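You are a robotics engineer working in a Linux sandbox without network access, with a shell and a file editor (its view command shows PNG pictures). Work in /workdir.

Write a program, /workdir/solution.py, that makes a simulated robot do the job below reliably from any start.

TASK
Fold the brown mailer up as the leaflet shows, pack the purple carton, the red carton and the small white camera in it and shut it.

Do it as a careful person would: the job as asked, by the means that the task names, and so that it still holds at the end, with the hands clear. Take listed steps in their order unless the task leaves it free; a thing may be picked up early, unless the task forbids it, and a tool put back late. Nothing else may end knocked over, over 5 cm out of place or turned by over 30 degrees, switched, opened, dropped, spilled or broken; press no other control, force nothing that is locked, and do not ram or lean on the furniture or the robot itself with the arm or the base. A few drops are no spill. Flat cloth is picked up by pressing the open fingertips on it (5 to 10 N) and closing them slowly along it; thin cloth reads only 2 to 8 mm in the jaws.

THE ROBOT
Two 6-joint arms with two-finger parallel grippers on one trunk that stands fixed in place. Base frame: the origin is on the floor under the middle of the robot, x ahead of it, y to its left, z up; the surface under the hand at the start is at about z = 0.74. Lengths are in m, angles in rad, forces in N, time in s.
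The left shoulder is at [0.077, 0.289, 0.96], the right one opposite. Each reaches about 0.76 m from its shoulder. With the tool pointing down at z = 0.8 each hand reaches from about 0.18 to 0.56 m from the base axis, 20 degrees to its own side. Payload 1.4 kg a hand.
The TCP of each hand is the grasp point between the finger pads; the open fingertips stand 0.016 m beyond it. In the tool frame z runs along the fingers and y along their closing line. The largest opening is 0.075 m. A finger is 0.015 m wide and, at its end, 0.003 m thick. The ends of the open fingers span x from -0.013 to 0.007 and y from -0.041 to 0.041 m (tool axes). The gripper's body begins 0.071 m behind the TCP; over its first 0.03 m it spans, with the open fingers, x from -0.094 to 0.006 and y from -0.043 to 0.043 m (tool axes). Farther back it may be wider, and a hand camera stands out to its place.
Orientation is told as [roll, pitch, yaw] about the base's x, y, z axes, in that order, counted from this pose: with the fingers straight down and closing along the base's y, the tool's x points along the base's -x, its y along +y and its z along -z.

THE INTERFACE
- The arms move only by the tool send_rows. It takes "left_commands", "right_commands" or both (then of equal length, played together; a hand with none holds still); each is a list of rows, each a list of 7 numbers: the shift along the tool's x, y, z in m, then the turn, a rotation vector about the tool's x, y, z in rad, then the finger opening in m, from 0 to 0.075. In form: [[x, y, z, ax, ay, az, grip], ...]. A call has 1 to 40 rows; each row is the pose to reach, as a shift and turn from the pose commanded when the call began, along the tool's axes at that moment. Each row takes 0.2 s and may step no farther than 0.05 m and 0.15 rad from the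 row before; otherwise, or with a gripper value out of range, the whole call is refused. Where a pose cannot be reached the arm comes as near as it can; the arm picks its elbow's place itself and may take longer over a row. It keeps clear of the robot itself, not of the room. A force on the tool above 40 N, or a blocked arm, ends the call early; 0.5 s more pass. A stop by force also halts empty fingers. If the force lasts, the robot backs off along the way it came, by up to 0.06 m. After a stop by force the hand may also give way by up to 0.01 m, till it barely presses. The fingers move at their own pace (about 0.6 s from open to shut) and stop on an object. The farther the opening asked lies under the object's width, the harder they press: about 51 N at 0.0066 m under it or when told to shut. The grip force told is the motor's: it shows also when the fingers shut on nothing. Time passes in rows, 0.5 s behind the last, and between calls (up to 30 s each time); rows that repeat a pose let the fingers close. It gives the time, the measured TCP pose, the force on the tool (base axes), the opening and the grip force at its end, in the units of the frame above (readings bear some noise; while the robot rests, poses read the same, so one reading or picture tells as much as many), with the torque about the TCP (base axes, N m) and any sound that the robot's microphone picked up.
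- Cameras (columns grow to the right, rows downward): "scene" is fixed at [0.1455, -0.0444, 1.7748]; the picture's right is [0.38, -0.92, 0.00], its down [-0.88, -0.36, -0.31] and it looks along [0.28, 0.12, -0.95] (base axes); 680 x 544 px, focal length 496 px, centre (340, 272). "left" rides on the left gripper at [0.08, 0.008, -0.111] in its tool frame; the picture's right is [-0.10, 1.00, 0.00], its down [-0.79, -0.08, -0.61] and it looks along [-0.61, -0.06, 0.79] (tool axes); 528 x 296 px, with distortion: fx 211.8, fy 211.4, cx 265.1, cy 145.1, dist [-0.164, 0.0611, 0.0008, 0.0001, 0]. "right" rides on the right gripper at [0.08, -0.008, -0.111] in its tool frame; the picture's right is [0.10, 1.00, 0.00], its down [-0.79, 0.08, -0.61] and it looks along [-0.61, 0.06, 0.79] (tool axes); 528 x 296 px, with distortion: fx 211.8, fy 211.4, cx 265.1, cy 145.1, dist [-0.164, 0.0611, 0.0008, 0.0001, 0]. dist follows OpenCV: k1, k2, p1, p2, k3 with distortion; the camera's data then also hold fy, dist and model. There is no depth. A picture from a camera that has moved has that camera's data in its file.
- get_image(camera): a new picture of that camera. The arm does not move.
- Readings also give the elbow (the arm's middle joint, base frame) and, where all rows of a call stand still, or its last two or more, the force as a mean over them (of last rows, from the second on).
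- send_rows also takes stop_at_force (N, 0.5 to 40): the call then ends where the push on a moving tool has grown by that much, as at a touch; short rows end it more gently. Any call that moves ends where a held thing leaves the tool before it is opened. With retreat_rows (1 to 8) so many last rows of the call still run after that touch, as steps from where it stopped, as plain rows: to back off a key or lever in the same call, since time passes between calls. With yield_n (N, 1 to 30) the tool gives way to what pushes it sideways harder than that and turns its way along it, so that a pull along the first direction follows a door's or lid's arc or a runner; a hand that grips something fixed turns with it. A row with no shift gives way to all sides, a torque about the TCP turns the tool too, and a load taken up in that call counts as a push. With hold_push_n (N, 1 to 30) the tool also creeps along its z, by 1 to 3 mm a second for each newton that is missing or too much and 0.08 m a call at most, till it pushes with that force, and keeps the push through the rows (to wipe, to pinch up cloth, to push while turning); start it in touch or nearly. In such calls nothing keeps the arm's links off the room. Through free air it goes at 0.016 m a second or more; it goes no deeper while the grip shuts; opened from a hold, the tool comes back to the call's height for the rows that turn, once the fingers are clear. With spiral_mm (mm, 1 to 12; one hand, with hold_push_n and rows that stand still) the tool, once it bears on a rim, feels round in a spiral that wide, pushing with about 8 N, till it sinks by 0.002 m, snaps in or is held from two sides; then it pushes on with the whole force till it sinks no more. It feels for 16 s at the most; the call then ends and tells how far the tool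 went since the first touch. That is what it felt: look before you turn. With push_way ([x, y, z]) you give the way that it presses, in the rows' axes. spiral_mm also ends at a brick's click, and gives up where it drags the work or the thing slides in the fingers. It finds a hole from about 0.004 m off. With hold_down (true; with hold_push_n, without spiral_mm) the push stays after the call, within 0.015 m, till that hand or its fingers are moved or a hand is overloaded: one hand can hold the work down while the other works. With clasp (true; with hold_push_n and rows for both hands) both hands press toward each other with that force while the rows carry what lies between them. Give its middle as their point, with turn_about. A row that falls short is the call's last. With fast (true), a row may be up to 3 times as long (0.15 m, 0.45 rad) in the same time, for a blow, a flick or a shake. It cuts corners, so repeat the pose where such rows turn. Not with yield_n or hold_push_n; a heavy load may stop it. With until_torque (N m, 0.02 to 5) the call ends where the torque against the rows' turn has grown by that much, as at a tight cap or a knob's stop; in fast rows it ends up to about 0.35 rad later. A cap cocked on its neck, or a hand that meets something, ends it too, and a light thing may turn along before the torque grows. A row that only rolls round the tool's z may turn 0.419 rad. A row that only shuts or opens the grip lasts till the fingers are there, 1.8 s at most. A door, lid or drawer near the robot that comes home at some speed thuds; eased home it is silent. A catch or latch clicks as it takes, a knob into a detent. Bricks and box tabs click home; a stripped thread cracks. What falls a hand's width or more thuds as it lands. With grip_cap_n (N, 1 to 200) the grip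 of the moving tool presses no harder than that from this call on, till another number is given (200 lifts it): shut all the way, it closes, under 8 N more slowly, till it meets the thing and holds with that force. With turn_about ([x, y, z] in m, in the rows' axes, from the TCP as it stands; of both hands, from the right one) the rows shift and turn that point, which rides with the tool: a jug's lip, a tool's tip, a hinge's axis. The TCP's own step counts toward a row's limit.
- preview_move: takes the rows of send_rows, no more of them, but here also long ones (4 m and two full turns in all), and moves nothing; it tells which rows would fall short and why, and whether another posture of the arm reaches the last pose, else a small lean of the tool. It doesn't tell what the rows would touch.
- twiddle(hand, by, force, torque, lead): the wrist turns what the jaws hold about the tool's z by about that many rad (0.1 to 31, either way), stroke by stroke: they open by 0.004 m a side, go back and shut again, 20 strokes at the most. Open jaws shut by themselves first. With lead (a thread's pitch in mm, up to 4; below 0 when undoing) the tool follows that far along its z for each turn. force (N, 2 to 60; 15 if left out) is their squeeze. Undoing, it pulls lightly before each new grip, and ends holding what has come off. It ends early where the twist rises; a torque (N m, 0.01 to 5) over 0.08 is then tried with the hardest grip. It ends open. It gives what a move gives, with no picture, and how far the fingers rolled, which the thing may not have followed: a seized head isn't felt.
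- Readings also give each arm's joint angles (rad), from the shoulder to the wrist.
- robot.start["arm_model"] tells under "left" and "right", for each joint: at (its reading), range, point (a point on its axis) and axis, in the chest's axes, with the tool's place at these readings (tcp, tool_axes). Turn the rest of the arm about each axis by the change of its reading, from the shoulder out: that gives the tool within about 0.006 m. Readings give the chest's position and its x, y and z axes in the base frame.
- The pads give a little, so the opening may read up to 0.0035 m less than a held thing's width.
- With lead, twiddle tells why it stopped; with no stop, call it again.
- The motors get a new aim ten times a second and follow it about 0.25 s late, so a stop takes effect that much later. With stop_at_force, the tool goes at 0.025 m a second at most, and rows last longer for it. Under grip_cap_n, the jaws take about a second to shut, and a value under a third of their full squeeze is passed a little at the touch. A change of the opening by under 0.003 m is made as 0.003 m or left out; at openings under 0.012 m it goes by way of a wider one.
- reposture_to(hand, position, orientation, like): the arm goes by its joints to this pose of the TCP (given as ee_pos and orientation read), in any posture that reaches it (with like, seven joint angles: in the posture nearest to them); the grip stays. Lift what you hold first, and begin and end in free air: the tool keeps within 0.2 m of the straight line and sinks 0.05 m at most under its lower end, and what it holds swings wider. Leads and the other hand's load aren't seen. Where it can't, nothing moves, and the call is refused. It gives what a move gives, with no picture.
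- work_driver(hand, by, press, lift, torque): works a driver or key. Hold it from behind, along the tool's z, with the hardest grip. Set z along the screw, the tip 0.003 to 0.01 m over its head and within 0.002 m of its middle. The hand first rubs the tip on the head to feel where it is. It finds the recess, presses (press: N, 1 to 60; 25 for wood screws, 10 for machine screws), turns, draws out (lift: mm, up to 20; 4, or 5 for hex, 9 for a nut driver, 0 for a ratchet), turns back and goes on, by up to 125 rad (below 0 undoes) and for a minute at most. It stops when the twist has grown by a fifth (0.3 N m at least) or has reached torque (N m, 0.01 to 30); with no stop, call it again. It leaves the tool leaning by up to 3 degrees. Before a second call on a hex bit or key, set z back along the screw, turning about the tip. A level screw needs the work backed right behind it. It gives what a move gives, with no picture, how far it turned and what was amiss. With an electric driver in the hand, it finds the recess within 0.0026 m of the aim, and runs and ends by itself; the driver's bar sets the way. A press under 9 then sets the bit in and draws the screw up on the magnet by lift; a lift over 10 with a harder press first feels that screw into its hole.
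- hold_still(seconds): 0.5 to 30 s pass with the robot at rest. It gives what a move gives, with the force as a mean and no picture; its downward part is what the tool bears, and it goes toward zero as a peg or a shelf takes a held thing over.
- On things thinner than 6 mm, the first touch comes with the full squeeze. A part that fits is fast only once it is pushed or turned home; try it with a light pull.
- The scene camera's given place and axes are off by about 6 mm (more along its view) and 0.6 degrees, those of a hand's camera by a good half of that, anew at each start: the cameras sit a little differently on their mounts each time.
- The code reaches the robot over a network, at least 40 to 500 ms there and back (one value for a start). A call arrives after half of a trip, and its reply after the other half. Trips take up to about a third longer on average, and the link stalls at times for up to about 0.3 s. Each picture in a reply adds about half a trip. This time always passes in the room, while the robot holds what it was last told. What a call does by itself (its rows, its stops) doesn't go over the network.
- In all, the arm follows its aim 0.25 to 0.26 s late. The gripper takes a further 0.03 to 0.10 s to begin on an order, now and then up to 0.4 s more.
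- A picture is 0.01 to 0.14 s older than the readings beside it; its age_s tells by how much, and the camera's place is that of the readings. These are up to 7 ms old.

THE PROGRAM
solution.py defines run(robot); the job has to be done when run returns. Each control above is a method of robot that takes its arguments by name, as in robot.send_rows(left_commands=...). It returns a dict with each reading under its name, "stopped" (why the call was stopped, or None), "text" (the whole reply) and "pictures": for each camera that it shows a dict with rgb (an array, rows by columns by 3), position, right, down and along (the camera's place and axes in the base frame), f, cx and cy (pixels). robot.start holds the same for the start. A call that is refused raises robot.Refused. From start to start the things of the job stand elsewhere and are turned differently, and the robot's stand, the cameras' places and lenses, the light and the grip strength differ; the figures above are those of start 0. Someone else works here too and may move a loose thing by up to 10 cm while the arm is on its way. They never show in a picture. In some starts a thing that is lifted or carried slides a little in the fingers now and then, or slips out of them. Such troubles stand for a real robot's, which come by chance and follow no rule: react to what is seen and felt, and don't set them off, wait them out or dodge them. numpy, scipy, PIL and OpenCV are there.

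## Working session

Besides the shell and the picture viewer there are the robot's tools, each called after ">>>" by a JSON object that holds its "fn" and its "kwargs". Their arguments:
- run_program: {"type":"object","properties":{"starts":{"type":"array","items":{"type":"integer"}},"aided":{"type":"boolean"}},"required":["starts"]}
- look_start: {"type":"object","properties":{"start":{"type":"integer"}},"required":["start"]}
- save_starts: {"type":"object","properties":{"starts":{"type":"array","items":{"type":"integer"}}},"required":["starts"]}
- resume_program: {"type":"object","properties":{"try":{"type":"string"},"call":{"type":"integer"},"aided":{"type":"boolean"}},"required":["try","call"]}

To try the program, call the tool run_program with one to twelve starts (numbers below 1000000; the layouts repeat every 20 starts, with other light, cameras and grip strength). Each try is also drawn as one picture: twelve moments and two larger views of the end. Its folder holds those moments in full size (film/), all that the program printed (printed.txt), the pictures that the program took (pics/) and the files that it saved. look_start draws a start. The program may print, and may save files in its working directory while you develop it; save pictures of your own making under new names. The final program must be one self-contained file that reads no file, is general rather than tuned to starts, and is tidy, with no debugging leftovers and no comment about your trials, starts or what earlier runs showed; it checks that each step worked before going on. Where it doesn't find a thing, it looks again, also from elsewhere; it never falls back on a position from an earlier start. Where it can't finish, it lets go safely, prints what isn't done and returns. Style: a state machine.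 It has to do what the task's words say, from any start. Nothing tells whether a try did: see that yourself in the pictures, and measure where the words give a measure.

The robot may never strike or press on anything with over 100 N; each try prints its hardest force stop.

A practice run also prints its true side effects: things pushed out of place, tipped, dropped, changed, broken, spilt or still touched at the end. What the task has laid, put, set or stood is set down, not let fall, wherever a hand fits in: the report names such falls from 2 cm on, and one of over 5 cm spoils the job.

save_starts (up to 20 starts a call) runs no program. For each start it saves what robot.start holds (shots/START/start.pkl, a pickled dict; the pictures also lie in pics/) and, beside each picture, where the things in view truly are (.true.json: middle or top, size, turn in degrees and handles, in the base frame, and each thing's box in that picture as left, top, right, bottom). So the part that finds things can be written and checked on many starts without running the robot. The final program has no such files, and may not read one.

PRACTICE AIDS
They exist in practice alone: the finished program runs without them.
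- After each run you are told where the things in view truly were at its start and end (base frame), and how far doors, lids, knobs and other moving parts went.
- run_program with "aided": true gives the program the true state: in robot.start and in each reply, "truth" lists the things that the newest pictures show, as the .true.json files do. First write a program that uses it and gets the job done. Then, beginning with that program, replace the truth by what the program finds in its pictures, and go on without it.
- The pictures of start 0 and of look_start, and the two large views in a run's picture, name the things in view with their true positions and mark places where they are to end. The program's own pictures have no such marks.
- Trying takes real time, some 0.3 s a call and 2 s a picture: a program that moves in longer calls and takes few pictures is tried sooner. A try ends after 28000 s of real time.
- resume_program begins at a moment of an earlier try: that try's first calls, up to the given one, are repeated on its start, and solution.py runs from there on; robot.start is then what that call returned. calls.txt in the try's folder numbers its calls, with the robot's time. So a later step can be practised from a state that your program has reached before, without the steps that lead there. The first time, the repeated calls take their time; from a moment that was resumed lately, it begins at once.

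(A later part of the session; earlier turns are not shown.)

```bash
cd /workdir && cat src/e_cell.py src/f_steps.py
```

```text
# ---------------------------------------------------------------- the work place

def tool_axes(sign, ahead, inward, yaw):
    """Fingers turned by yaw about the vertical, then tilted to point ahead and inward; mirrored if sign is -1."""
    return rot(np.array([-sign * inward, -ahead, 0]) * DEG) @ rot_z(sign * yaw * DEG) @ DOWN


class Way(NamedTuple):
    """A way point, told for the left side in mm, degrees and N."""

    tip: Sequence                   # the middle between the fingertips, or the end of one finger's pad
    angles: Sequence                # ahead, inward, yaw
    opening: float = 0
    finger: int = 0                 # 1 or -1: which finger the tip is
    push: Sequence = (0, 0, 0)
    grip: float = None              # the opening asked for, where the jaws are to squeeze
    twist: Sequence = (0, 0, 0)     # torque about the tip, in N mm

    def up(self, height):
        return self._replace(tip=np.add(self.tip, (0, 0, height)))

    def back(self, length):
        return self._replace(tip=self.tip - tool_axes(1, *self.angles)[:, 2] * length)

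    def within(self, frame, sign):
        """Tool pose, opening and wrench in the base frame."""
        axes = tool_axes(sign, *self.angles)
        lever = axes @ [0, sign * self.finger * self.opening / 2, 16] * MM
        point, force, twist = np.array([self.tip, self.push, self.twist], float) * [1, sign, 1]
        wrench = np.array([force, np.cross(lever, force) + sign * twist * MM]) @ frame[:3, :3].T
        return frame @ pose(point * MM - lever, axes), (self.opening if self.grip is None else self.grip) * MM, wrench.ravel()


def stance(frame, sign, *way):
    return Way(*way).within(frame, sign)


ROOM = on_table(0, 0, 0)
SURVEY = [((20, 130, 150), (0, 0, 0)), ((100, 140, 50), (0, 20, -70)), ((100, 140, 50), (0, 42, -70)),
          ((40, 120, 70), (11, 4, 45)), ((-10, 110, 90), (13, 15, -20))]


class Cell:
    """The robot, the mailer and what is known of them."""

    def __init__(self, robot):
        self.arms = Arms(robot)
        self.left, self.right = self.arms.hands["left"], self.arms.hands["right"]
        self.both = (self.left, self.right)
        self.box = None
        self.angles = {}

    def survey(self):
        """Find the flat blank and calibrate the hands on it."""
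        for hand in self.both:
            self.arms.anchor(hand)
        self.arms.move({hand: [stance(ROOM, hand.sign, (330, 130, 200), (0, 0, 0), 75)] for hand in self.both})
        sightings, frame = [], None
        for tip, angles in [(None, None)] + SURVEY:
            if tip:
                self.arms.move({hand: [stance(frame, hand.sign, tip, angles, 75)] for hand in self.both})
            views = [self.arms.look(hand.side) for hand in self.both]
            for view in views:
                guess = self.box if self.box is not None else search_blank(view)[0]
                place, spread, count = fit_to_blank(view, guess)
                if count > 90:
                    sightings.append((view, place, spread))
            if self.box is None:
                self.box = search_blank(views[0])[0]
            self.box = calibrate(self.both, sightings, self.box)
            if frame is None:
                frame = on_table(0.33, np.clip(self.box[1, 3], -0.03, 0.08), 0)
        self.sightings = sightings

    def go(self, ways, speed=0.2, frame=None, **options):
        """Move hands along way points: tuples of stance()'s arguments, each told for the hand's own side."""
        frame = self.box if frame is None else frame
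        frames = frame if isinstance(frame, dict) else dict.fromkeys(ways, frame)
        paths = {hand: [stance(frames[hand], hand.sign, *point) for point in points] for hand, points in ways.items()}
        return self.arms.move(paths, speed, **options)

    def note(self, tag):
        pass


# ---------------------------------------------------------------- folding

GRIP, LIGHT = 12, 5
PRESS = 22      # N with which one hand holds the mailer down
AHEAD, OUT, UP = np.eye(3)


def resistance(angle, length):
    """Torque in N mm that folds a crease of this length, in mm, to an angle."""
    return 1.4 * length * min(angle + 10, 0.44 * angle + 24) * DEG


def on_panel(name, point, **angles):
    """Where a point of the flat blank is once it is folded, in mm."""
    frames = panel_frames(np.eye(4), {key.replace("_", " "): angle for key, angle in angles.items()})
    return carry(frames[name], np.array([*point, CARD / 2]) * MM) / MM


class Flap:
    """A flap that lies on the table, told for the left side; crease is the point of it next to the working finger."""

    def __init__(self, crease, outward, reach, length, aside):
        self.crease, self.outward = np.array([*crease, 0.0]), outward
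        self.reach, self.length, self.aside = reach, length, aside
        self.finger = 1 if outward[1] else -1

    def along(self, angle):
        return self.outward * np.cos(angle * DEG) + UP * np.sin(angle * DEG)

    def onward(self, angle):
        return self.along(angle + 90)

    def spot(self, angle, radius, crease=None):
        """A point on the flap's outer face."""
        crease = self.crease + UP * CARD / 2 if crease is None else crease
        return crease + self.along(angle) * radius - self.onward(angle) * CARD / 2

    def tilt(self, lead, share=0):
        """The tool's angles with a pad facing the flap; lead tilts the fingertip towards the crease."""
        aside = np.interp(share, (0, 1), self.aside)
        return (aside, lead, 0) if self.finger > 0 else (lead, aside, -90)

    def contact(self, angle, radius, force, crease=None):
        """Way point that bears on the flap: the pad under its edge at first, later the fingertip on its face."""
        share = min(1, angle / 100)
        lead = 10 + 18 * share
        under = self.spot(angle, self.reach, crease) - UP * min(16, 0.013 * self.reach * angle)
        tip = under + np.clip((angle - 45) / 40, 0, 1) * (self.spot(angle, radius, crease) - under)
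        slope = min(90 - angle, lead + 22)
        push = self.along(180 - slope) * force / np.sin((slope + angle) * DEG)
        return Way(tip + 2 * UP, self.tilt(lead, min(1, 1.5 * share)), 60 - 38 * share, self.finger, push)


FRONT_WALL = Flap((-61.5, 55), -AHEAD, 70.5, 200, (12, 30))
BACK_EAR = Flap((90, 99.7), OUT, 56.3, 66, (20, 20))
INNER_WALL = Flap((-10, 181.5), OUT, 68.5, 116, (12, 22))

# The inner fingertip's way while it rolls a side: u, v, z, ahead, lead, opening, inward and downward push.
# It starts close to the top crease, which would otherwise stay straight.
ROLL = np.array([
    (-10, 215, 75, 22, 33, 0, 0.5, -0.5), (-10, 193, 101, 22, 33, 0, 1, -0.3), (-10, 159, 113, 22, 36, 0, 1.3, 0),
    (-10, 125, 106, 22, 38, 12, 1.4, 0), (-10, 103, 91.5, 22, 38, 24, 2, 0.5), (-10, 96.4, 88.6, 22, 38, 24, 5, 4),
    (-10, 91, 85, 22, 38, 24, 6, 6), (-10, 86, 78.5, 22, 38, 24, 5, 9), (-8, 57, 77, 22, 16, 50, 2, 4),
    (-4, 57, 60, 25, 14, 50, 1.5, 4), (2, 60, 44, 29, 10, 46, 1.5, 2), (12, 72, 32, 35, 5, 33, 1.5, 0.5), (24, 89.8, 27, 42, 1, 15, 1.5, 0)])


class Folder(Cell):
    def pin(self, hand, u, v, angles):
        """Hold the mailer's bottom down with the closed fingers."""
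        self.go({hand: [((u, v + 40, 120), angles), ((u, v, 60), angles), ((u, v, 14), angles)]})
        self.press(hand, Way((u, v, 4), angles))

    def hover(self, hand, u=20, v=130, opening=0):
        return {hand: [((u, v, 130), (10, 15, 0), opening)]}

    def press(self, hand, way):
        self.go({hand: [way]}, 0.06)
        self.hold(hand, way._replace(push=-PRESS * UP))

    def hold(self, hand, way):
        self.pinned, self.pinned_at = (hand, way), self.box
        self.go({hand: [way]}, 0.06)

    def unpin(self, *then):
        hand, hold = self.pinned
        eased = hold._replace(push=(0, 0, 0))
        self.go({hand: [eased, eased.up(25), *then]}, frame=self.pinned_at)

    def work(self, hand, points, speed, brace=0.55, rigid=False, **options):
        """Move one hand while the other, which holds the mailer, pushes back; with a rigid grip it also turns back."""
        holder, hold = self.pinned
        counter = []
        for point in (Way(*point) for point in points):
            push = brace * np.multiply(point.push, (-1, 1, 0))
            twist = rigid * np.cross(np.multiply(point.tip, (1, -1, 1)) - hold.tip, push) * UP
            counter.append(hold._replace(push=hold.push + push, twist=hold.twist + twist))
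        return self.go({hand: points, holder: counter}, speed, {hand: self.box, holder: self.pinned_at}, **options)

    def where(self, hand, finger=0):
        """Where a fingertip is on the mailer, told for the left side in mm."""
        return carry(inverse(self.box) @ hand.pose, [0, hand.sign * finger * hand.width / 2, 0.016]) / MM * [1, hand.sign, 1]

    def slide(self, target):
        """Draw the mailer over the table to a pose, with the fingertips of both hands."""
        start, u = self.box, np.clip(350 - (self.box[0, 3] + target[0, 3]) / 2 / MM, -45, 50)
        touch = Way((u, 62, 4), (0, 28, 0), push=-7 * UP)
        self.go({hand: [touch._replace(push=(0, 0, 0)).up(height) for height in (70, 10)] for hand in self.both})
        self.go({hand: [touch._replace(push=(0, 0, 0)), touch] for hand in self.both}, 0.06)

        def fingertips():
            return np.array([carry(hand.pose, [0, 0, 0.016]) for hand in self.both])

        held = carry(inverse(start), fingertips())
        for _ in range(3):
            misses = carry(target, held) - fingertips()
            if np.linalg.norm(misses[:, :2], axis=1).max() < 0.005:
                break
            drags = [3.2 * miss / max(np.linalg.norm(miss), 0.008) @ target[:3, :3] * (1, hand.sign, 0) for hand, miss in zip(self.both, misses)]
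            for frame in (self.box, target):
                self.go({hand: [touch._replace(push=touch.push + drag)] for hand, drag in zip(self.both, drags)}, 0.08, frame)
            (left, right), (from_left, from_right) = fingertips(), held
            yaw = np.arctan2(*(left - right)[1::-1]) - np.arctan2(*(from_left - from_right)[1::-1])
            self.box = on_table(*((left + right) / 2 - rot_z(yaw) @ held.mean(axis=0))[:2], yaw)
        eased = [Way(self.where(hand), touch.angles) for hand in self.both]
        self.go({hand: [way._replace(push=touch.push), way, way.up(60)] for hand, way in zip(self.both, eased)}, 0.12)

    def abut(self, hand, flap, span, force):
        """Slide a pad over the table up to a flat flap's edge."""
        edge = flap.spot(0, flap.reach) + 2.5 * UP
        landing = Way(edge + 9 * flap.outward, flap.tilt(7), span, flap.finger)
        self.go({hand: [landing.up(40), landing.up(10)]})
        self.work(hand, [landing, landing._replace(push=-3 * UP)], 0.06)
        abutting = landing._replace(tip=edge, push=-3 * UP - force * flap.outward)
        self.work(hand, [abutting], 0.03)
        self.trace(hand, ['edge'], abutting, 0)
        return landing, abutting

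    def flick(self, hand, flap):
        """Raise a small flat flap by the friction of a pad on its edge."""
        landing, abutting = self.abut(hand, flap, 50, 5)
        lifted = abutting._replace(tip=flap.spot(34, flap.reach) + 2 * UP, push=-4 * flap.along(24))
        self.work(hand, [lifted], 0.2)
        self.trace(hand, ['lifted'], lifted, 0)
        self.go({hand: [landing.up(36)]})

    def prise(self, hand, flap):
        """Raise a flat flap: one finger stands at its crease, the other grips its edge and is rocked up."""
        span, shut = 75, 50
        pivot = flap.spot(0, flap.reach + 7 - span) + (CARD + 1.5) * UP

        def rocked(lead, press=0, grip=None):
            return Way(pivot, flap.tilt(lead), span if grip is None else span - 6, -flap.finger, -press * UP, grip)

        outside = Way(flap.spot(0, flap.reach + 7) + 2 * UP, flap.tilt(7), span, flap.finger)
        self.go({hand: [outside.up(40), outside.up(10)]})
        self.go({hand: [outside, outside._replace(push=-12 * UP)]}, 0.06)
        table = self.where(hand, flap.finger)[2]
        self.go({hand: [outside.up(4), rocked(-3).up(3), rocked(-3), rocked(-3, 18)]}, 0.06)
        touch = (self.where(hand, -flap.finger)[2] - table) / span / DEG + 0.4
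        held = 0
        for _ in range(4):
            self.go({hand: [rocked(touch, 18)]}, 0.03)
            self.go({hand: [rocked(touch, 18)._replace(grip=shut)] + [rocked(touch - 1, 18)._replace(grip=shut)]}, grip_cap_n=12)
            width = hand.width / MM
            print('touch %.1f' % touch, self.tip(hand, flap.finger), self.tip(hand, -flap.finger), width, self.news())
            if width < shut + 3:
                touch += 1.2
                self.go({hand: [rocked(-6)._replace(grip=shut).up(3), rocked(-6).up(5), rocked(-3), rocked(-3, 18)]})
                continue
            rock = -22 - 7 * held
            self.go({hand: [rocked(rock, 18, shut)]})
            held += hand.width / MM > shut + 3
            print('  rocked', self.tip(hand, flap.finger), self.tip(hand, -flap.finger), hand.width, self.news())
            free = [rocked(rock, 0, shut).up(1), rocked(rock).up(5), rocked(-8).up(6)]
            if held == 2:
                break
            pivot = pivot - flap.outward * np.clip(flap.reach - 1.5 - width, -3, 6)
            self.go({hand: free + [rocked(-4).up(3)]})
            self.go({hand: [rocked(-3), rocked(-3, 18)]}, 0.06)
        self.go({hand: [rocked(-29, 0, shut).up(1), rocked(-29).up(6), rocked(-20).up(16), rocked(0).up(45)]})
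        return held > 0

    def get_under(self, hand, flap):
        outside = Way(flap.spot(0, flap.reach + 9), flap.tilt(9), 60, flap.finger)
        self.go({hand: [outside.up(45), outside.up(12)]})
        self.go({hand: [outside.up(2)]}, 0.04)

    def drive(self, hand, way, steps, speed=0.08, **options):
        """Follow way(step, extra force), which gives a way point and its direction; the extra force makes up for lag."""
        extra = 0
        for first in range(0, len(steps), 2):
            points, directions = zip(*(way(step, extra) for step in steps[first:first + 2]))
            self.work(hand, points, speed, **options)
            lag = (points[-1].tip - self.where(hand, points[-1].finger)) @ directions[-1]
            extra = np.clip(extra + 0.15 * np.clip(lag, -10, 15), -2, 5)
            self.trace(hand, steps[first:first + 2], points[-1], extra)
        return lag

    def turn_over(self, hand, flap, last, force):
        """Fold a raised flap over to an angle, from which it springs back to about a right angle."""
        radius = flap.reach - 14

        def way(angle, extra):
            return flap.contact(angle, radius, resistance(angle, flap.length) / (radius + 4) + extra), flap.onward(angle)

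        self.get_under(hand, flap)
        self.drive(hand, way, np.linspace(12, last, round(last / 28) * 2))
        self.work(hand, [flap.contact(last, radius, force)], 0.08, rest=12)
        self.note("over*")
        clear = flap.contact(70, radius, 0)
        self.work(hand, [flap.contact(angle, radius, 0) for angle in np.linspace(last, 70, 5)[1:]]
                  + [clear._replace(tip=clear.tip + 8 * flap.outward + 40 * UP)], 0.14)

    def fold_front_ear(self, hand, wall=81):
        """Pinch a front ear from above and turn it right round, so that it springs back to about a right angle."""

        def hold(angle, opening, wall):
            return Way(on_panel("left front ear", (-110, 139), front=wall, left_front_ear=angle), (6, 0, min(64, 90 - angle)), opening)

        self.go({hand: [hold(0, 36, wall).up(60), hold(0, 36, wall)]})
        self.work(hand, [hold(20, 0, wall + 3)], 0.05, grip_cap_n=20, rest=1)
        self.trace(hand, ['grip'], hold(20, 0, wall + 3), 0)
        self.work(hand, [hold(angle, 0, 85) for angle in (*range(40, 161, 20), 168)], 0.2, rest=10)
        self.note("ear*")
        self.work(hand, [hold(angle, 0, 85) for angle in (130, 100)] + [hold(88, 24, 85), hold(88, 24, 85).up(55)], 0.2)

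    def raise_back_wall(self, hand):
        """Pull the back wall up by its ear, and stay there to hold it. The ear ends turned out, clear of the front one."""

        def hold(angle, extra=0.0, opening=0):
            splay = np.interp(angle, (50, 88), (0, 15))
            point = on_panel("left back ear", (114, 143), back=angle, left_back_ear=90 - splay)
            onward = np.cross(point - (61.5, point[1], CARD / 2), OUT)
            force = (resistance(angle, 200) + 100) / np.linalg.norm(onward) * (angle > 0) + extra
            slip = np.clip(angle - 45, 0, 50) / 50 * np.array([4, 0, -8])      # the ear pivots above the fingertips
            ahead = np.interp(angle, (0, 90), (10, 34))
            angles = (ahead * np.cos(splay * DEG), ahead * np.sin(splay * DEG), -splay)
            return Way(point + slip, angles, opening, 0, force * unit(onward)), unit(onward)

        self.go({hand: [hold(0, 0, 36)[0].up(70), hold(0, 0, 36)[0].up(2)]})
        self.work(hand, [hold(0)[0].up(2)], 0.1, grip_cap_n=GRIP, rest=1)
        self.trace(hand, ['gripped'], hold(0)[0], 0)
        self.drive(hand, hold, (8, 20, 35, 50, 65, 78, 88, 96))
        held = hold(96)[0]._replace(push=(1, 0, -12))
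        self.work(hand, [held], 0.1, 0, rest=3)
        self.trace(hand, ['pressed'], held, 0)
        self.go({hand: [held]}, grip_cap_n=200, rest=1)
        return held

    def clamp_ears(self, hand):
        """Pinch both ears of one side at once and draw them down, which sets the front wall upright.

        Jaws that stand askew kink the front ear, so that a light grip takes hold of that one.
        """

        def at(u, z, push=0, opening=0, skew=5):
            return Way((u, 99.7 - (70 - u) * np.tan(skew * DEG), z), (22, 0, skew), opening, 0, (0.3 * push, 0, -push))

        across = at(-4, 28, opening=36)
        self.go({hand: [across.up(90), across.up(12)]})
        self.go({hand: [across]}, 0.06)
        self.work(hand, [at(-4, 28)], 0.1, 0, grip_cap_n=LIGHT, rest=1)
        self.trace(hand, ['across'], across, 0)
        for way in (at(0, 20, 6), at(4, 12, 11), at(4, 9, 13)):
            self.work(hand, [way], 0.05, 0, rest=1)
            self.trace(hand, ['down'], way, 0)
        self.work(hand, [way], 0.05, 0, grip_cap_n=200, rest=1)
        self.trace(hand, ['hard'], way, 0)
        return at(2, 9, skew=3)._replace(push=(1.5, -1.5, -17))

    def leave_ear(self, hand, held):
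        """Let go of the back ear, and turn it in again on the way out."""
        here = Way(self.where(hand), held.angles, 16)
        self.go({hand: [here, here._replace(tip=(24, 108, 54))]}, 0.1)
        self.go({hand: [((26, 82, 52), (30, 0, 10), 16, 0, (0, -1, 0))] * 2 + [((26, 96, 56), (30, 0, 0), 30), ((10, 98, 105), (30, 0, 0), 30)]}, 0.1)

    def lift_side(self, hand):
        """Raise a side flap by its edge till it stays up, and come round to its outer face."""
        flap = INNER_WALL
        u = flap.crease[0]

        def lift(angle, extra):
            outer = np.interp(angle, (10, 25, 50, 105), (0, 6, 16, 60))
            crease = np.array([u, 103.5, CARD / 2]) + 71 * flap.along(outer) + 7 * flap.along(outer + (angle - outer) / 3)
            return flap.contact(angle, 60, 0.5 + angle / 100 + extra, crease), flap.onward(angle)

        self.get_under(hand, flap)
        self.drive(hand, lift, np.linspace(12, 105, 8))
        self.work(hand, [lift(angle, -1)[0] for angle in (80, 55)] + [((u, 245, z), (22, 15, 0), 45, 1) for z in (80, 112)], 0.14, grip_cap_n=200)
        self.work(hand, [((u, 243, 112), (22, 22, 0), opening) for opening in (20, 0)] + [((u, 240, 72), (22, 30, 0), 0)], 0.14)

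    def roll_side(self, hand):
        """Roll a raised side flap over the ears: the inner fingertip folds, the outer one backs the outer wall."""

        def way(step, extra=0.0):
            u, v, z, ahead, lead, opening, inward, down = (np.interp(step, range(len(ROLL)), column) for column in ROLL.T)
            push = -inward * OUT - down * UP
            return Way((u, v, z), (ahead, lead, 0), opening, -1, push + extra * unit(push)), unit(push)

        self.work(hand, [way(step)[0] for step in range(5)], 0.08)
        self.drive(hand, way, np.arange(4.5, len(ROLL) - 0.9, 0.5), 0.05)

    def lock_side(self, hand):
        """Press on a rolled side with the palm and ease its tabs over the slots till they drop in."""

        def pressing(force, opening, lead=0):
            return Way((24, 104.8 - opening / 2, 22), (42, lead, 0), opening, 0, (0, 0, -force), twist=(0, -62 * force, 0))

        clicks = self.arms.clicks
        for force in (21, 25, 28):
            self.go({hand: [pressing(0, 15, 1), pressing(force, 15, 1)]}, 0.05, rest=4)
            self.trace(hand, ['pressed'], pressing(force, 15), 0)
            self.go({hand: [pressing(force, 12, lead) for lead in (0, -9, 1)]}, 0.011)
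            self.trace(hand, ['swept'], pressing(force, 15), 0)
            self.go({hand: [pressing(30, 15, 2)]}, 0.02, rest=12)
            self.trace(hand, ['home'], pressing(force, 15), 0)
            if self.arms.clicks > clicks:
                return pressing(17, 10)._replace(grip=0)
        raise Trouble(f"the tabs of the {hand.side} side do not click in")

    def let_go(self, hand, angles):
        """Open the jaws that hold a wall and draw them out upward."""
        here = Way(self.where(hand), angles, 26)
        self.go({hand: [here._replace(opening=hand.width / MM, grip=0)]}, 0.1)
        self.go({hand: [here, here._replace(tip=(0, 98, 105), angles=(24, 0, 0))]}, 0.12, grip_cap_n=200)
```

```bash
cd /workdir && cat src/g_pack.py src/h_lid.py dev/dbg.py dev/e22.py dev/e30.py dev/e31.py dev/mk.sh dev/f.sh dev/q.sh
```

```text
# ---------------------------------------------------------------- packing

class Thing(NamedTuple):
    name: str
    side: str           # the hand that takes it
    size: Sequence      # length, width and height in mm
    floor: float        # the height it is set down at


THINGS = [Thing("purple carton", "right", (75, 48, 16), CARD), Thing("red carton", "right", (75, 48, 16), CARD + 16),
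          Thing("small white camera", "left", (62, 52, 28), CARD)]
SOFT = 9        # N of grip for the things
PITCH = 32      # the fingers' tilt while they hold a thing, which keeps the hand clear of the lid


BESIDE = Way((-30, 185, 118), (PITCH, 0, 0), 72)
STAGE = (60, 190)       # where a thing is laid down for a better grasp
HULL = np.array([(88, 0, -121, 24), (-20, 0, -70, 62), (-80, 0, -70, 56), (-44, 0, -170, 40), (-44, 0, -240, 48)]) * MM    # balls


class Packer(Folder):
    def has_room(self, hand, target):
        """Whether the hand reaches a pose clear of the mailer, and with its camera over the lane that the blank took up."""
        balls = carry(target, HULL[:, :3])
        u, v, _ = carry(inverse(self.box), balls).T
        beside = np.hypot(np.maximum(np.abs(u) - 0.07, 0), np.maximum(np.abs(v) - 0.1, 0)) > HULL[:, 3]
        in_lane = hand.sign * (balls[0, 1] - self.lane) < 0.25 or balls[0, 2] > TABLE + 0.115
        return beside.all() and in_lane and hand.reaches(target)

    def choose_grasp(self, hand, thing, place):
        """The best grasp for which there is room, and whether it suits packing."""
        options = product((0, 8, -8, 16, -16, 24, -24), (PITCH, PITCH + 6, PITCH + 12, PITCH + 18), (0, -18))
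        for skew, pitch, shift in sorted(options, key=lambda o: abs(o[0]) / 8 + (o[1] - PITCH) / 7 - o[2] / 6):
            turn = skew * DEG
            grasp = Way((shift, 0, 2 + thing.size[2] / 4), (pitch * np.cos(turn), -pitch * np.sin(turn), skew), 72)
            if all(self.has_room(hand, way.within(place, hand.sign)[0]) for way in (grasp, grasp.back(65), grasp.back(90).up(30))):
                return grasp, abs(skew) <= 8 and pitch <= PITCH + 6 and not shift
        raise Trouble(f"there is no room to grasp the {thing.name}")

    def take(self, hand, thing):
        """Pick a thing up, with a second look from just above it. Returns the grasp and whether it suits packing, if it holds."""
        place = self.find(hand, thing)
        for _ in range(4):
            grasp, suits = self.choose_grasp(hand, thing, place)
            self.go({hand: [grasp.back(90).up(30), grasp.back(65)]}, frame=place)
            before, place = place, self.find(hand, thing)
            if np.linalg.norm(gap(before, place)[:3]) < 0.012:
                break
            self.go({hand: [grasp.back(90).up(30)]}, frame=before)
        self.go({hand: [grasp.back(40), grasp]}, 0.07, place)
        self.trace(hand, ['at'], grasp, 0)
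        held = grasp._replace(opening=30)
        self.go({hand: [held]}, 0.06, place, grip_cap_n=SOFT, rest=4)
        self.trace(hand, ['shut'], grasp, 0)
        self.go({hand: [held.up(12)] + suits * [held.back(90).up(30)]}, 0.12, place, tries=1)
        return (held, suits) if self.holds(hand, thing) else (None, False)

    @staticmethod
    def holds(hand, thing):
        return -5 < hand.width / MM - thing.size[1] < 14

    def set_down(self, hand, spot, opening):
        self.go({hand: [spot, spot._replace(push=-3 * UP)]}, 0.04)
        self.trace(hand, ['down'], spot, 0)
        free = spot._replace(opening=opening)
        self.go({hand: [spot, free, free]}, 0.06)
        return free

    def lay_nearer(self, hand, held):
        spot = held._replace(tip=np.add(held.tip, (*STAGE, 0)))
        self.go({hand: [spot.up(12)]}, 0.12, tries=1)
        self.go({hand: [self.set_down(hand, spot, 72).back(30).up(90)]})

    def put_in(self, hand, thing, held):
        """Carry the held thing in between the wings and set it down."""
        spot = held._replace(tip=(7, 32, held.tip[2] + thing.floor), angles=(np.hypot(*held.angles[:2]), 0, 0))
        route = [(-50, 175, 114), (-50, 14, 112), (2, 16, 102), (7, 20, 66), (7, 32, 52)]
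        self.go({hand: [spot._replace(tip=tip) for tip in route]}, 0.15, tries=1)
        self.trace(hand, ['over'], spot, 0)
        free = self.set_down(hand, spot, thing.size[1] + 8)
        self.go({hand: [free._replace(tip=tip) for tip in route[::-1]]}, 0.15)

    def pack(self, thing):
        hand = self.arms.hands[thing.side]
        for _ in range(6):
            self.go({hand: [BESIDE]})
            held, suits = self.take(hand, thing)
            print('held', held and np.round(held.angles), suits)
            if suits:
                return self.put_in(hand, thing, held)
            if held:
                self.lay_nearer(hand, held)


# ---------------------------------------------------------------- the lid

def face(name, point, **angles):
    """A point on a panel's outer face in mm, and the direction that folds the panel further."""
    frame = panel_frames(np.eye(4), {key.replace("_", " "): angle for key, angle in {"back": 90, **angles}.items()})[name]
    return carry(frame, np.array([*point, 0]) * MM) / MM, frame[:3, 2]


# The tuck flap's way into the mailer: the lid's angle and its own, the fingers' tilt and opening, and the lid's torque in N mm.
TUCK = np.array([(40, 0, 40, 0, 230), (32, 22, 54, 0, 100), (19, 52, 71, 0, 0), (6, 82, 88, 0, -30), (8, 88, 84, 32, 40),
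                 (13, 97, 72, 45, 100), (23, 107, 58, 45, 170), (36, 114, 50, 45, 240), (46, 118, 48, 0, 270),
                 (58, 119, 50, 0, 270), (68, 116, 52, 0, 270)])


class Closer(Packer):
    def hold_wall(self, hand):
        """Pinch a side wall near the front and press the mailer to the table by it."""
        across = Way((-8, 100, 54), (52, 0, 0), 34)
        self.go({hand: [across._replace(tip=(-20, 110, 125), angles=(35, 0, 0)), across._replace(tip=(-12, 100, 86))]})
        self.go({hand: [across]}, 0.08)
        pinch = across._replace(opening=10, grip=0)
        self.go({hand: [pinch, pinch]}, grip_cap_n=200)
        self.hold(hand, pinch._replace(push=-5 * UP))

    def leave_wall(self, hand):
        here = Way(self.where(hand), (52, 0, 0), 30)
        self.go({hand: [here._replace(opening=10, grip=0)]}, 0.1)
        self.go({hand: [here, here._replace(tip=(-14, 100, 90)), here._replace(tip=(-20, 150, 115), angles=(35, 10, 0))]}, 0.12)

    def fold_wing(self, hand, last=170):
        """Fold a wing flat against the lid with a fingertip, so that it springs back to about a right angle."""

        def way(angle, extra=0.0):
            lean = np.interp(angle, (0, 20, 90, 140), (0, 6, 0, -8))
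            point, onward = face("left wing", (132.5 + 42, 92 + 43), lid=lean, left_wing=angle)
            tilt = [np.interp(angle, (0, 90, 130, 170), values) for values in ((15, 22, 45, 52), (45, 42, 25, 15))]
            force = resistance(max(angle, 0), 111) / 43 * (angle > 0) + extra
            return Way(point - 5 * onward, (*tilt, 0), push=force * onward), onward

        behind = way(-15)[0]
        self.go({hand: [behind._replace(tip=(0, 200, 130), angles=(15, 30, 0)), behind._replace(tip=(80, 195, 140)), behind]})
        self.drive(hand, way, np.linspace(10, last, 12), rigid=True)
        self.work(hand, [way(last, -0.5)[0]], 0.08, rigid=True, rest=10)
        self.note("over*")
        back = [way(angle)[0]._replace(push=(0, 0, 0)) for angle in (150, 125, 100, 75)]
        self.work(hand, back + [back[-1]._replace(tip=(-10, 170, 135), angles=(25, 20, 0))], 0.14)

    def back_up(self, hand):
        """Stand the closed fingers on the table behind the back wall, so that the mailer cannot slide."""
        stand = Way((70, 22, 5), (3, 48, 0))
        self.go({hand: [((20, 190, 125), (20, 25, 0)), ((95, 170, 105), (12, 40, 0)), ((88, 80, 50), (6, 48, 0)), stand._replace(tip=(78, 22, 12))]})
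        self.go({hand: [stand._replace(tip=(69, 22, 11))]}, 0.06)
        self.hold(hand, stand._replace(push=-8 * UP))

    def tuck_in(self, hand):
        """Pinch the tuck flap and turn it down, then draw the lid along by it with one fingertip till it is behind the front wall."""

        def way(step, extra=0.0):
            lid, tuck, ahead, opening, lid_torque = (np.interp(step, range(len(TUCK)), column) for column in TUCK.T)
            point, onward = face("tuck", (286, -30), lid=lid, tuck=tuck)
            levers = [np.cross(point - on_panel("lid", (u, -30), back=90, lid=lid), OUT) for u in (132.5, 252)]
            tuck_torque = 255 * min(1, tuck / 16)
            if step <= 3:
                push = (lid_torque - tuck_torque) / 120 * face("lid", (252, 0), lid=lid)[1] - 2 * UP
                return Way(point + onward * CARD / 2, (ahead, 0, -90), push=push, twist=(push @ levers[1] - tuck_torque) * OUT), 0 * UP
            push = np.linalg.lstsq(levers, [lid_torque, tuck_torque], rcond=None)[0]
            return Way(point - onward, (ahead, 0, -90), opening, 1, push + extra * onward), onward

        def hook(lid, opening, gap=0, force=0):
            axes = tool_axes(1, 40, 0, -90)
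            edge = on_panel("tuck", (317, -30), back=90, lid=lid)
            return Way(edge + axes @ (0, gap + CARD / 2, 30), (40, 0, -90), opening, 1, -force * axes[:, 1])

        astride = hook(-5, 70, 14)
        pinch = way(0)[0]._replace(push=(0, 0, 0), twist=(0, 0, 0))
        self.go({hand: [((-20, 150, 200), (35, 5, -40), 70), astride.back(75)._replace(tip=(10, 50, 290)), astride.back(60), astride]})
        self.work(hand, [hook(0, 66, 0, 2), hook(20, 50, 0, 2), hook(38, 20, 0, 1.5), pinch], 0.08, grip_cap_n=GRIP, rest=2)
        self.trace(hand, ['pinched'], pinch, 0)
        self.drive(hand, way, np.arange(0.5, len(TUCK) - 0.9, 0.5), 0.08, brace=0.8)
        self.note("in*")
        last = way(len(TUCK) - 1)[0]._replace(push=(0, 0, 0))
        self.work(hand, [last, last._replace(tip=last.tip + (-25, 0, 18))], 0.06)
        self.note("free*")


# ---------------------------------------------------------------- development only
import builtins, pickle, time
np.set_printoptions(precision=4, suppress=True, linewidth=200)
_LOG = open('out.txt', 'w')
def print(*a): builtins.print(*a, file=_LOG, flush=True)
def tool(az, tilt, yaw):
    return rot(np.array([np.sin(az * DEG), -np.cos(az * DEG), 0]) * tilt * DEG) @ rot_z(yaw * DEG) @ DOWN
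VIEWS = ((170, 25), (90, 10)); QUIET = False; TRACE = False
RESUME = None
class Counted:
    def __init__(s, robot): s._r = robot; s.n = 0; s.start = robot.start; s.Refused = robot.Refused
    def __getattr__(s, k):
        f = getattr(s._r, k)
        def call(**a): s.n += 1; return f(**a)
        return call
class Dev(Closer):
    def __init__(s, robot):
        s.rep = type(robot).__name__ == 'Rep'; s.tr = {}; s.tbox = None; s.at = None
        if not s.rep: robot = Counted(robot)
        if RESUME and not s.rep: robot.start = dict(robot.start, **RESUME['start']); robot.n = RESUME['n']
        super().__init__(robot); s.robot = robot
        if RESUME and not s.rep:
            s.at = RESUME['name']; s.__dict__.update(RESUME['cell'])
            for h in s.both: h.__dict__.update(RESUME[h.side]); h.push = np.r_[h.push, 0, 0, 0][:6]
            s.__dict__.setdefault('pinned_at', s.box)
            if isinstance(getattr(s, 'pinned', None), tuple): s.pinned = (s.arms.hands[s.pinned[0]], Way(*(s.pinned[1] if len(s.pinned) == 2 else s.pinned[1:])))
    def ck(s, name):
        if s.rep: return
        plain = lambda v: isinstance(v, (np.ndarray, dict, float, int, str, type(None)))
        st = dict(name=name, n=s.robot.n, start={k: v for k, v in {**s.robot.start, **s.arms.reply}.items() if k not in ('pictures', 'text')}, cell={k: v for k, v in s.__dict__.items() if plain(v) and k not in ('at', 'rep')})
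        if getattr(s, 'pinned', None): st['cell']['pinned'] = (s.pinned[0].side, tuple(s.pinned[1]))
        for h in s.both: st[h.side] = {k: v for k, v in h.__dict__.items() if plain(v)}
        pickle.dump(st, open(f'ck_{name}.pkl', 'wb')); print('CK', name, s.robot.n, 't=%.0f' % s.arms.reply['t'])
    def begin(s):
        if s.rep: s.box = s.robot.base()
        else:
            s.survey(); s.truth('left', 'right'); s.tbox = s.truebox(); s.box0 = s.box
    def truebox(s):
        m = s.tr['brown mailer']; yaw = (m['yaw'] + 90) * DEG
        return on_table(*m['centre'][:2], yaw)
    def refresh(s):
        if s.rep: B = s.robot.base(); s.box = on_table(B[0, 3], B[1, 3], rotvec(B[:3, :3])[2])
        else: s.box = s.box0 @ inverse(s.tbox) @ s.truebox()
    def truth(s, *cams, tag='', views=()):
        if s.rep:
            print(tag, s.robot.report())
            if views: s.robot.snap(*views, tag=tag)
            s.tr = {k: dict(now=v) for k, v in s.robot.angles().items()}; return s.tr
        seen = {}
        for c in cams or ('scene', 'left', 'right'):
            r = s.robot.get_image(camera=c)
            for t in r.get('truth') or []: seen[t['name'].replace('brown mailer ', '')] = t
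        sh = lambda n: n.replace('left ', 'l').replace('right ', 'r').replace('front ear', 'FE').replace('back ear', 'BE')
        m = seen.get('brown mailer', {})
        if tag or s.changed(seen): print(tag, '   box', m.get('centre'), m.get('yaw'), m.get('tilt'), ' '.join('%s=%.0f' % (sh(k), t['now']) for k, t in seen.items() if abs(t.get('now', 0) - s.tr.get(k, {}).get('now', 0)) >= 1))
        s.tr.update(seen); return s.tr
    def note(s, tag):
        if s.rep and QUIET and tag[:4] != 'rest': return
        s.truth(tag=tag, views=VIEWS if '*' in tag else ())
    def go(s, ways, speed=0.2, frame=None, say=False, **opts):
        st = super().go(ways, speed, frame, **opts); r = s.arms.reply; f = s.box if frame is None or isinstance(frame, dict) else frame
        extra = {k: v for k, v in r.items() if not (k.startswith(('left_', 'right_', 'chest', 'left joints', 'right joints')) or k in ('text', 't', 'truth', 'pictures', 'stopped', 'stops so far'))}
        if st or extra: print('   **', (st or '')[:80], extra)
        for h, v in ways.items():
            w = Way(*v[-1]); sg = h.sign
            p = carry(inverse(f) @ h.pose, np.array([0, sg * w[3] * h.width / 2, .016])) * 1000 * [1, sg, 1]
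            if say or (np.linalg.norm(p - w[0]) > 12 and not (len(ways) > 1 and h is getattr(s, 'pinned', [0])[0]) and not TRACE): print('  %.0f' % r['t'], h.side[0], 'cmd', np.round(w[0]), 'err', np.round(p - w[0], 1), 'F', np.round(f[:3, :3].T @ h.force * [1, sg, 1], 1), 'w %.1f' % (h.width * 1000))
        return st
    def trace(s, h, steps, w, extra):
        if TRACE: print('   ', steps[-1] if isinstance(steps[-1], str) else round(float(steps[-1]), 1), 'err', np.round(s.where(h, w[3]) - w[0], 1), 'x%.1f w%.1f F%.0f' % (extra, h.width * 1000, h.force[2]), s.news())
    def dump(s, *names):
        B = inverse(s.truebox())
        for n in names:
            t = s.tr[n]; print('     ', n, np.round(carry(B, t['centre']) * 1000, 1), {k: v for k, v in t.items() if k not in ('name', 'box', 'centre')})
    def changed(s, seen): return any(abs(t.get('now', 0) - s.tr.get(k, {}).get('now', 0)) >= 1 for k, t in seen.items())
    def tip(s, h, finger=0): return np.round(carry(inverse(s.box) @ h.pose, [0, h.sign * finger * h.width / 2, .016]) * 1000 * [1, h.sign, 1], 1)
    def news(s):
        if s.rep: return s.robot.report()
        now = dict(x.split('=') for x in s.live().replace('lid wing', 'W').replace('left', 'l').split(' ') if '=' in x); m = s.tr.get('brown mailer', {}); now['box'] = '%s,%s,%s' % (m['centre'][0], m['centre'][1], m['yaw']) if m else ''
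        old = getattr(s, 'old', {}); s.old = {**old, **now}
        return ' '.join(f'{k}={v}' for k, v in now.items() if old.get(k) != v)
    def live(s):
        if s.rep: return s.robot.report()
        sh = lambda n: n.replace('brown mailer ', '').replace('left ', 'l').replace('right ', 'r').replace('front ear', 'FE').replace('back ear', 'BE').replace(' wall', '')
        T = s.arms.reply.get('truth') or []; m = [t for t in T if t['name'] == 'brown mailer']
        for t in T: s.tr[t['name'].replace('brown mailer ', '')] = t
        return ' '.join('%s=%.0f' % (sh(t['name']), t['now']) for t in T if abs(t.get('now', 0)) >= 1) + ''.join(' box %s %s t%s' % (t['centre'], t['yaw'], t['tilt']) for t in m)
    def mv(s, h, pts, speed=.1, tag='', **o):
        st = Cell.go(s, {h: pts}, speed, **o); w = Way(*pts[-1])
        print(tag, np.round(w[0]), 'err', np.round(s.tip(h, w[3]) - w[0], 1), 'F', h.force * [1, h.sign, 1], 'w%.0f' % (h.width * 1000), s.live(), (st or '')[:90], *[v for k, v in s.arms.reply.items() if 'sound' in k or 'heard' in k]); return st
SETUP=dict(box=(.369,.002,-2)); TRACE=True; VIEWS=((200,35),); FIRST=0; STOP='lock2'; FROM=None
def stages(c):
    h,o=c.both[::-1] if FIRST else c.both
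    def start():
        c.begin(); c.go({**c.hover(h),**c.hover(o)}); c.truth('left','right')
    def slide():
        c.slide(on_table(.385,c.box[1,3],0)); b=c.box; c.note('slid'); c.refresh(); print('belief err',gap(c.box,b)[[0,1,5]]*[1000,1000,57.3])
    def be(h):
        c.go({h:[((20,160,120),(15,7,0),50,1),((80,165,90),(20,7,0),50,1)]})
        for i in range(3):
            c.flick(h,BACK_EAR); c.note('set')
            if c.tr[h.side+' back ear']['now']>3: break
        c.turn_over(h,BACK_EAR,170,3.5); c.note('rest*'); c.refresh()
    def front():
        c.pin(o,0,15,(0,45,0)); c.go({h:[((-110,105,90),(4,16,-90),75,-1)]})
        assert c.prise(h,FRONT_WALL)
        c.note('set'); c.refresh(); c.turn_over(h,FRONT_WALL,138,10); c.note('rest'); c.refresh()
    def fe1():
        c.go({h:[((-80,120,130),(15,15,-50),30),((-70,145,120),(6,0,0),36)]}); c.fold_front_ear(h); c.note('rest*'); c.refresh()
    def fe2():
        c.go(c.hover(h)); c.unpin(((0,40,100),(0,35,0)),*c.hover(o)[o])
        c.pin(h,20,50,(0,22,0)); c.go({o:[((-70,145,120),(6,0,0),36)]}); c.fold_front_ear(o); c.note('rest*'); c.refresh()
    def preset():
        if c.rep and FROM=='preset': c.pin(h,20,50,(0,22,0)); c.go({o:[((60,150,120),(15,10,0),36)]})
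        def pre(x):
            c.go({x:[((0,170,120),(12,7,0),75,1),((-10,250,80),(12,7,0),75,1)]}); assert c.prise(x,INNER_WALL); c.note('set'); c.refresh()
        pre(o); c.go(c.hover(o,20,170)); c.unpin(*c.hover(h,0,150)[h]); c.pin(o,20,50,(0,22,0)); pre(h)
        c.go(c.hover(h,0,170)); c.unpin(*c.hover(o,40,150)[o])
    def back():
        c.go({h:[((5,70,110),(10,20,-50)),((5,30,90),(12,25,-90)),((0,20,14),(14,32,-90))]}); c.press(h,Way((0,20,4),(14,32,-90)))
        c.go({o:[((100,110,110),(10,0,0),36)]}); c.held=tuple(c.raise_back_wall(o))
        c.unpin(((-10,60,90),(14,30,-90)),((-20,115,118),(20,15,-55),40)); c.pinned=o,Way(*c.held); c.pinned_at=c.box; c.note('held*'); c.refresh()
    def clamp():
        c.truth('scene','left','right')
        held=c.pinned[1]; c.hold(h,c.clamp_ears(h)); c.note('clamped*'); c.refresh()
        c.leave_ear(o,held); c.note('free*'); assert c.rep or min(c.tr['front wall']['now'],c.tr['back wall']['now'],c.tr[o.side+' back ear']['now'])>86
    def side(o,h):
        c.refresh()
        c.go({o:[((-10,160,120),(24,7,0),60,1),((-10,250,80),(15,7,0),60,1)]}); c.lift_side(o); c.note('lifted')
        c.roll_side(o); c.note('rolled*')
    def lock1():
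        w=c.lock_side(o); c.note('locked'); c.refresh(); a=c.pinned[1].angles; c.hold(o,w); c.let_go(h,a); c.note('free*')
    def lock2():
        c.lock_side(h); c.note('locked'); c.refresh(); c.let_go(h,(42,0,0)); c.let_go(o,(42,0,0)); c.go({**c.hover(h,0,170),**c.hover(o,0,170)}); c.note('free*')
    return dict(start=start,slide=slide,front=front,fe1=fe1,be1=lambda:be(h),fe2=fe2,be2=lambda:be(o),preset=preset,back=back,clamp=clamp,rolledright=lambda:side(o,h),lock1=lock1,side2=lambda:side(h,o),lock2=lock2)
def run(robot):
    c=Dev(robot); on=not (c.at or FROM)
    if c.at: globals()["FROM"]=None
    if FROM: c.begin()
    for name,f in stages(c).items():
        if name==FROM: on=True
        if on:
            print('--',name)
            try: f()
            except AssertionError: print('FAILED'); return
            c.ck(name)
        if name==c.at: on=True; c.truth('left','right')
        if name==STOP: break
BOXED={'front':90,'back':90,'front ear':90,'back ear':90,'outer':90,'top':90,'inner':90,'wing':92}
SETUP=dict(box=(.398,.002,0),angles=BOXED,items={'purple carton':((.495,-.225,.07),(.075,.048,.016)),'red carton':((.693,-.189,-.5),(.075,.048,.016)),'small white camera':((.483,.225,.09),(.062,.052,.028))},xt=.353); TRACE=True; VIEWS=((250,20),); STOP='tuck'; FROM='tuck'
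early=stages; SWAP=0
def item(c,n):
    if c.rep: b=c.robot.d.body(n); return on_table(*b.xpos[:2],rotvec(b.xmat.reshape(3,3))[2])
    t=c.tr[n]; return c.box0@inverse(c.tbox)@on_table(*t['centre'][:2],((t['yaw']+180)%180-90)*DEG)
def stages(c):
    L,R=c.both
    def wing(h,o):
        if c.rep and FROM=='wing1' and h is L: c.go({**c.hover(L,0,170),**c.hover(R,0,170)})
        c.refresh(); c.hold_wall(o); c.note('held'); c.refresh(); c.fold_wing(h); c.note('rest*'); c.leave_wall(o); c.note('left')
    def pack():
        if c.rep and FROM=='pack': c.go({**c.hover(L,-20,190),**c.hover(R,-20,190)})
        c.lane=c.box[1,3]
        def find(h,t):
            c.truth(h.side); p=item(c,t.name); print('  found',np.round(p[:2,3]*1000)); return p
        c.find=find
        for t in THINGS:
            c.refresh(); c.pack(t); c.note('put*')
            print(t.name,gap(c.box,item(c,t.name))[[0,1,5]]*[1000,1000,57.3],c.tr.get(t.name))
    def tuck():
        if c.rep: c.go({L:[BESIDE],R:[BESIDE]})
        h,o=(L,R) if c.box[1,3]<.04 else (R,L)
        h,o=(o,h) if SWAP else (h,o)
        c.refresh(); c.back_up(o); c.note('backed*'); c.refresh(); c.tuck_in(h)
    return dict(early(c),wing1=lambda:wing(L,R),wing2=lambda:wing(R,L),pack=pack,tuck=tuck)
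exec(open('/workdir/dev/e22.py').read()); exec(open('/workdir/dev/e30.py').read())
#!/bin/bash
# dev/mk.sh [-r RUNNUMBER CHECKPOINT] EXP...
cd /workdir; R=""
if [ "$1" = -r ]; then R=$(python3 -c "
import pickle,base64,glob,sys,zlib
f=glob.glob('runs/$2_*/ck_$3.pkl')[0]; b=open(f,'rb').read()
print('import base64,zlib; RESUME=pickle.loads(zlib.decompress(base64.b64decode(%r)))'%base64.b64encode(zlib.compress(b)).decode()); print('resume try',f.split('/')[1],'call',pickle.loads(b)['n'],file=sys.stderr)"); shift 3; fi
(cat src/[a-y]_*.py dev/dbg.py; echo "$R"; cat $(for e in "$@"; do echo dev/$e.py; done)) > solution.py; python3 -m py_compile solution.py
#!/bin/bash
# replica output filter
sed 's/[LR]\(tip\|fin\)[+-]\/[a-z ]*\(carton\|camera\):[0-9]*//g; s/[lr][FB]E\/[a-z]*:[0-9]*//g; s/  */ /g' | cut -c1-${1:-200}
#!/bin/bash
# static queries: dev/q.sh <<EOF ... (st.py preloaded)
cd /workdir; (echo "import sys; sys.path.insert(0,'/workdir/dev'); from st import *"; cat) > tmp/q_$$.py; python3 tmp/q_$$.py; rm tmp/q_$$.py
```

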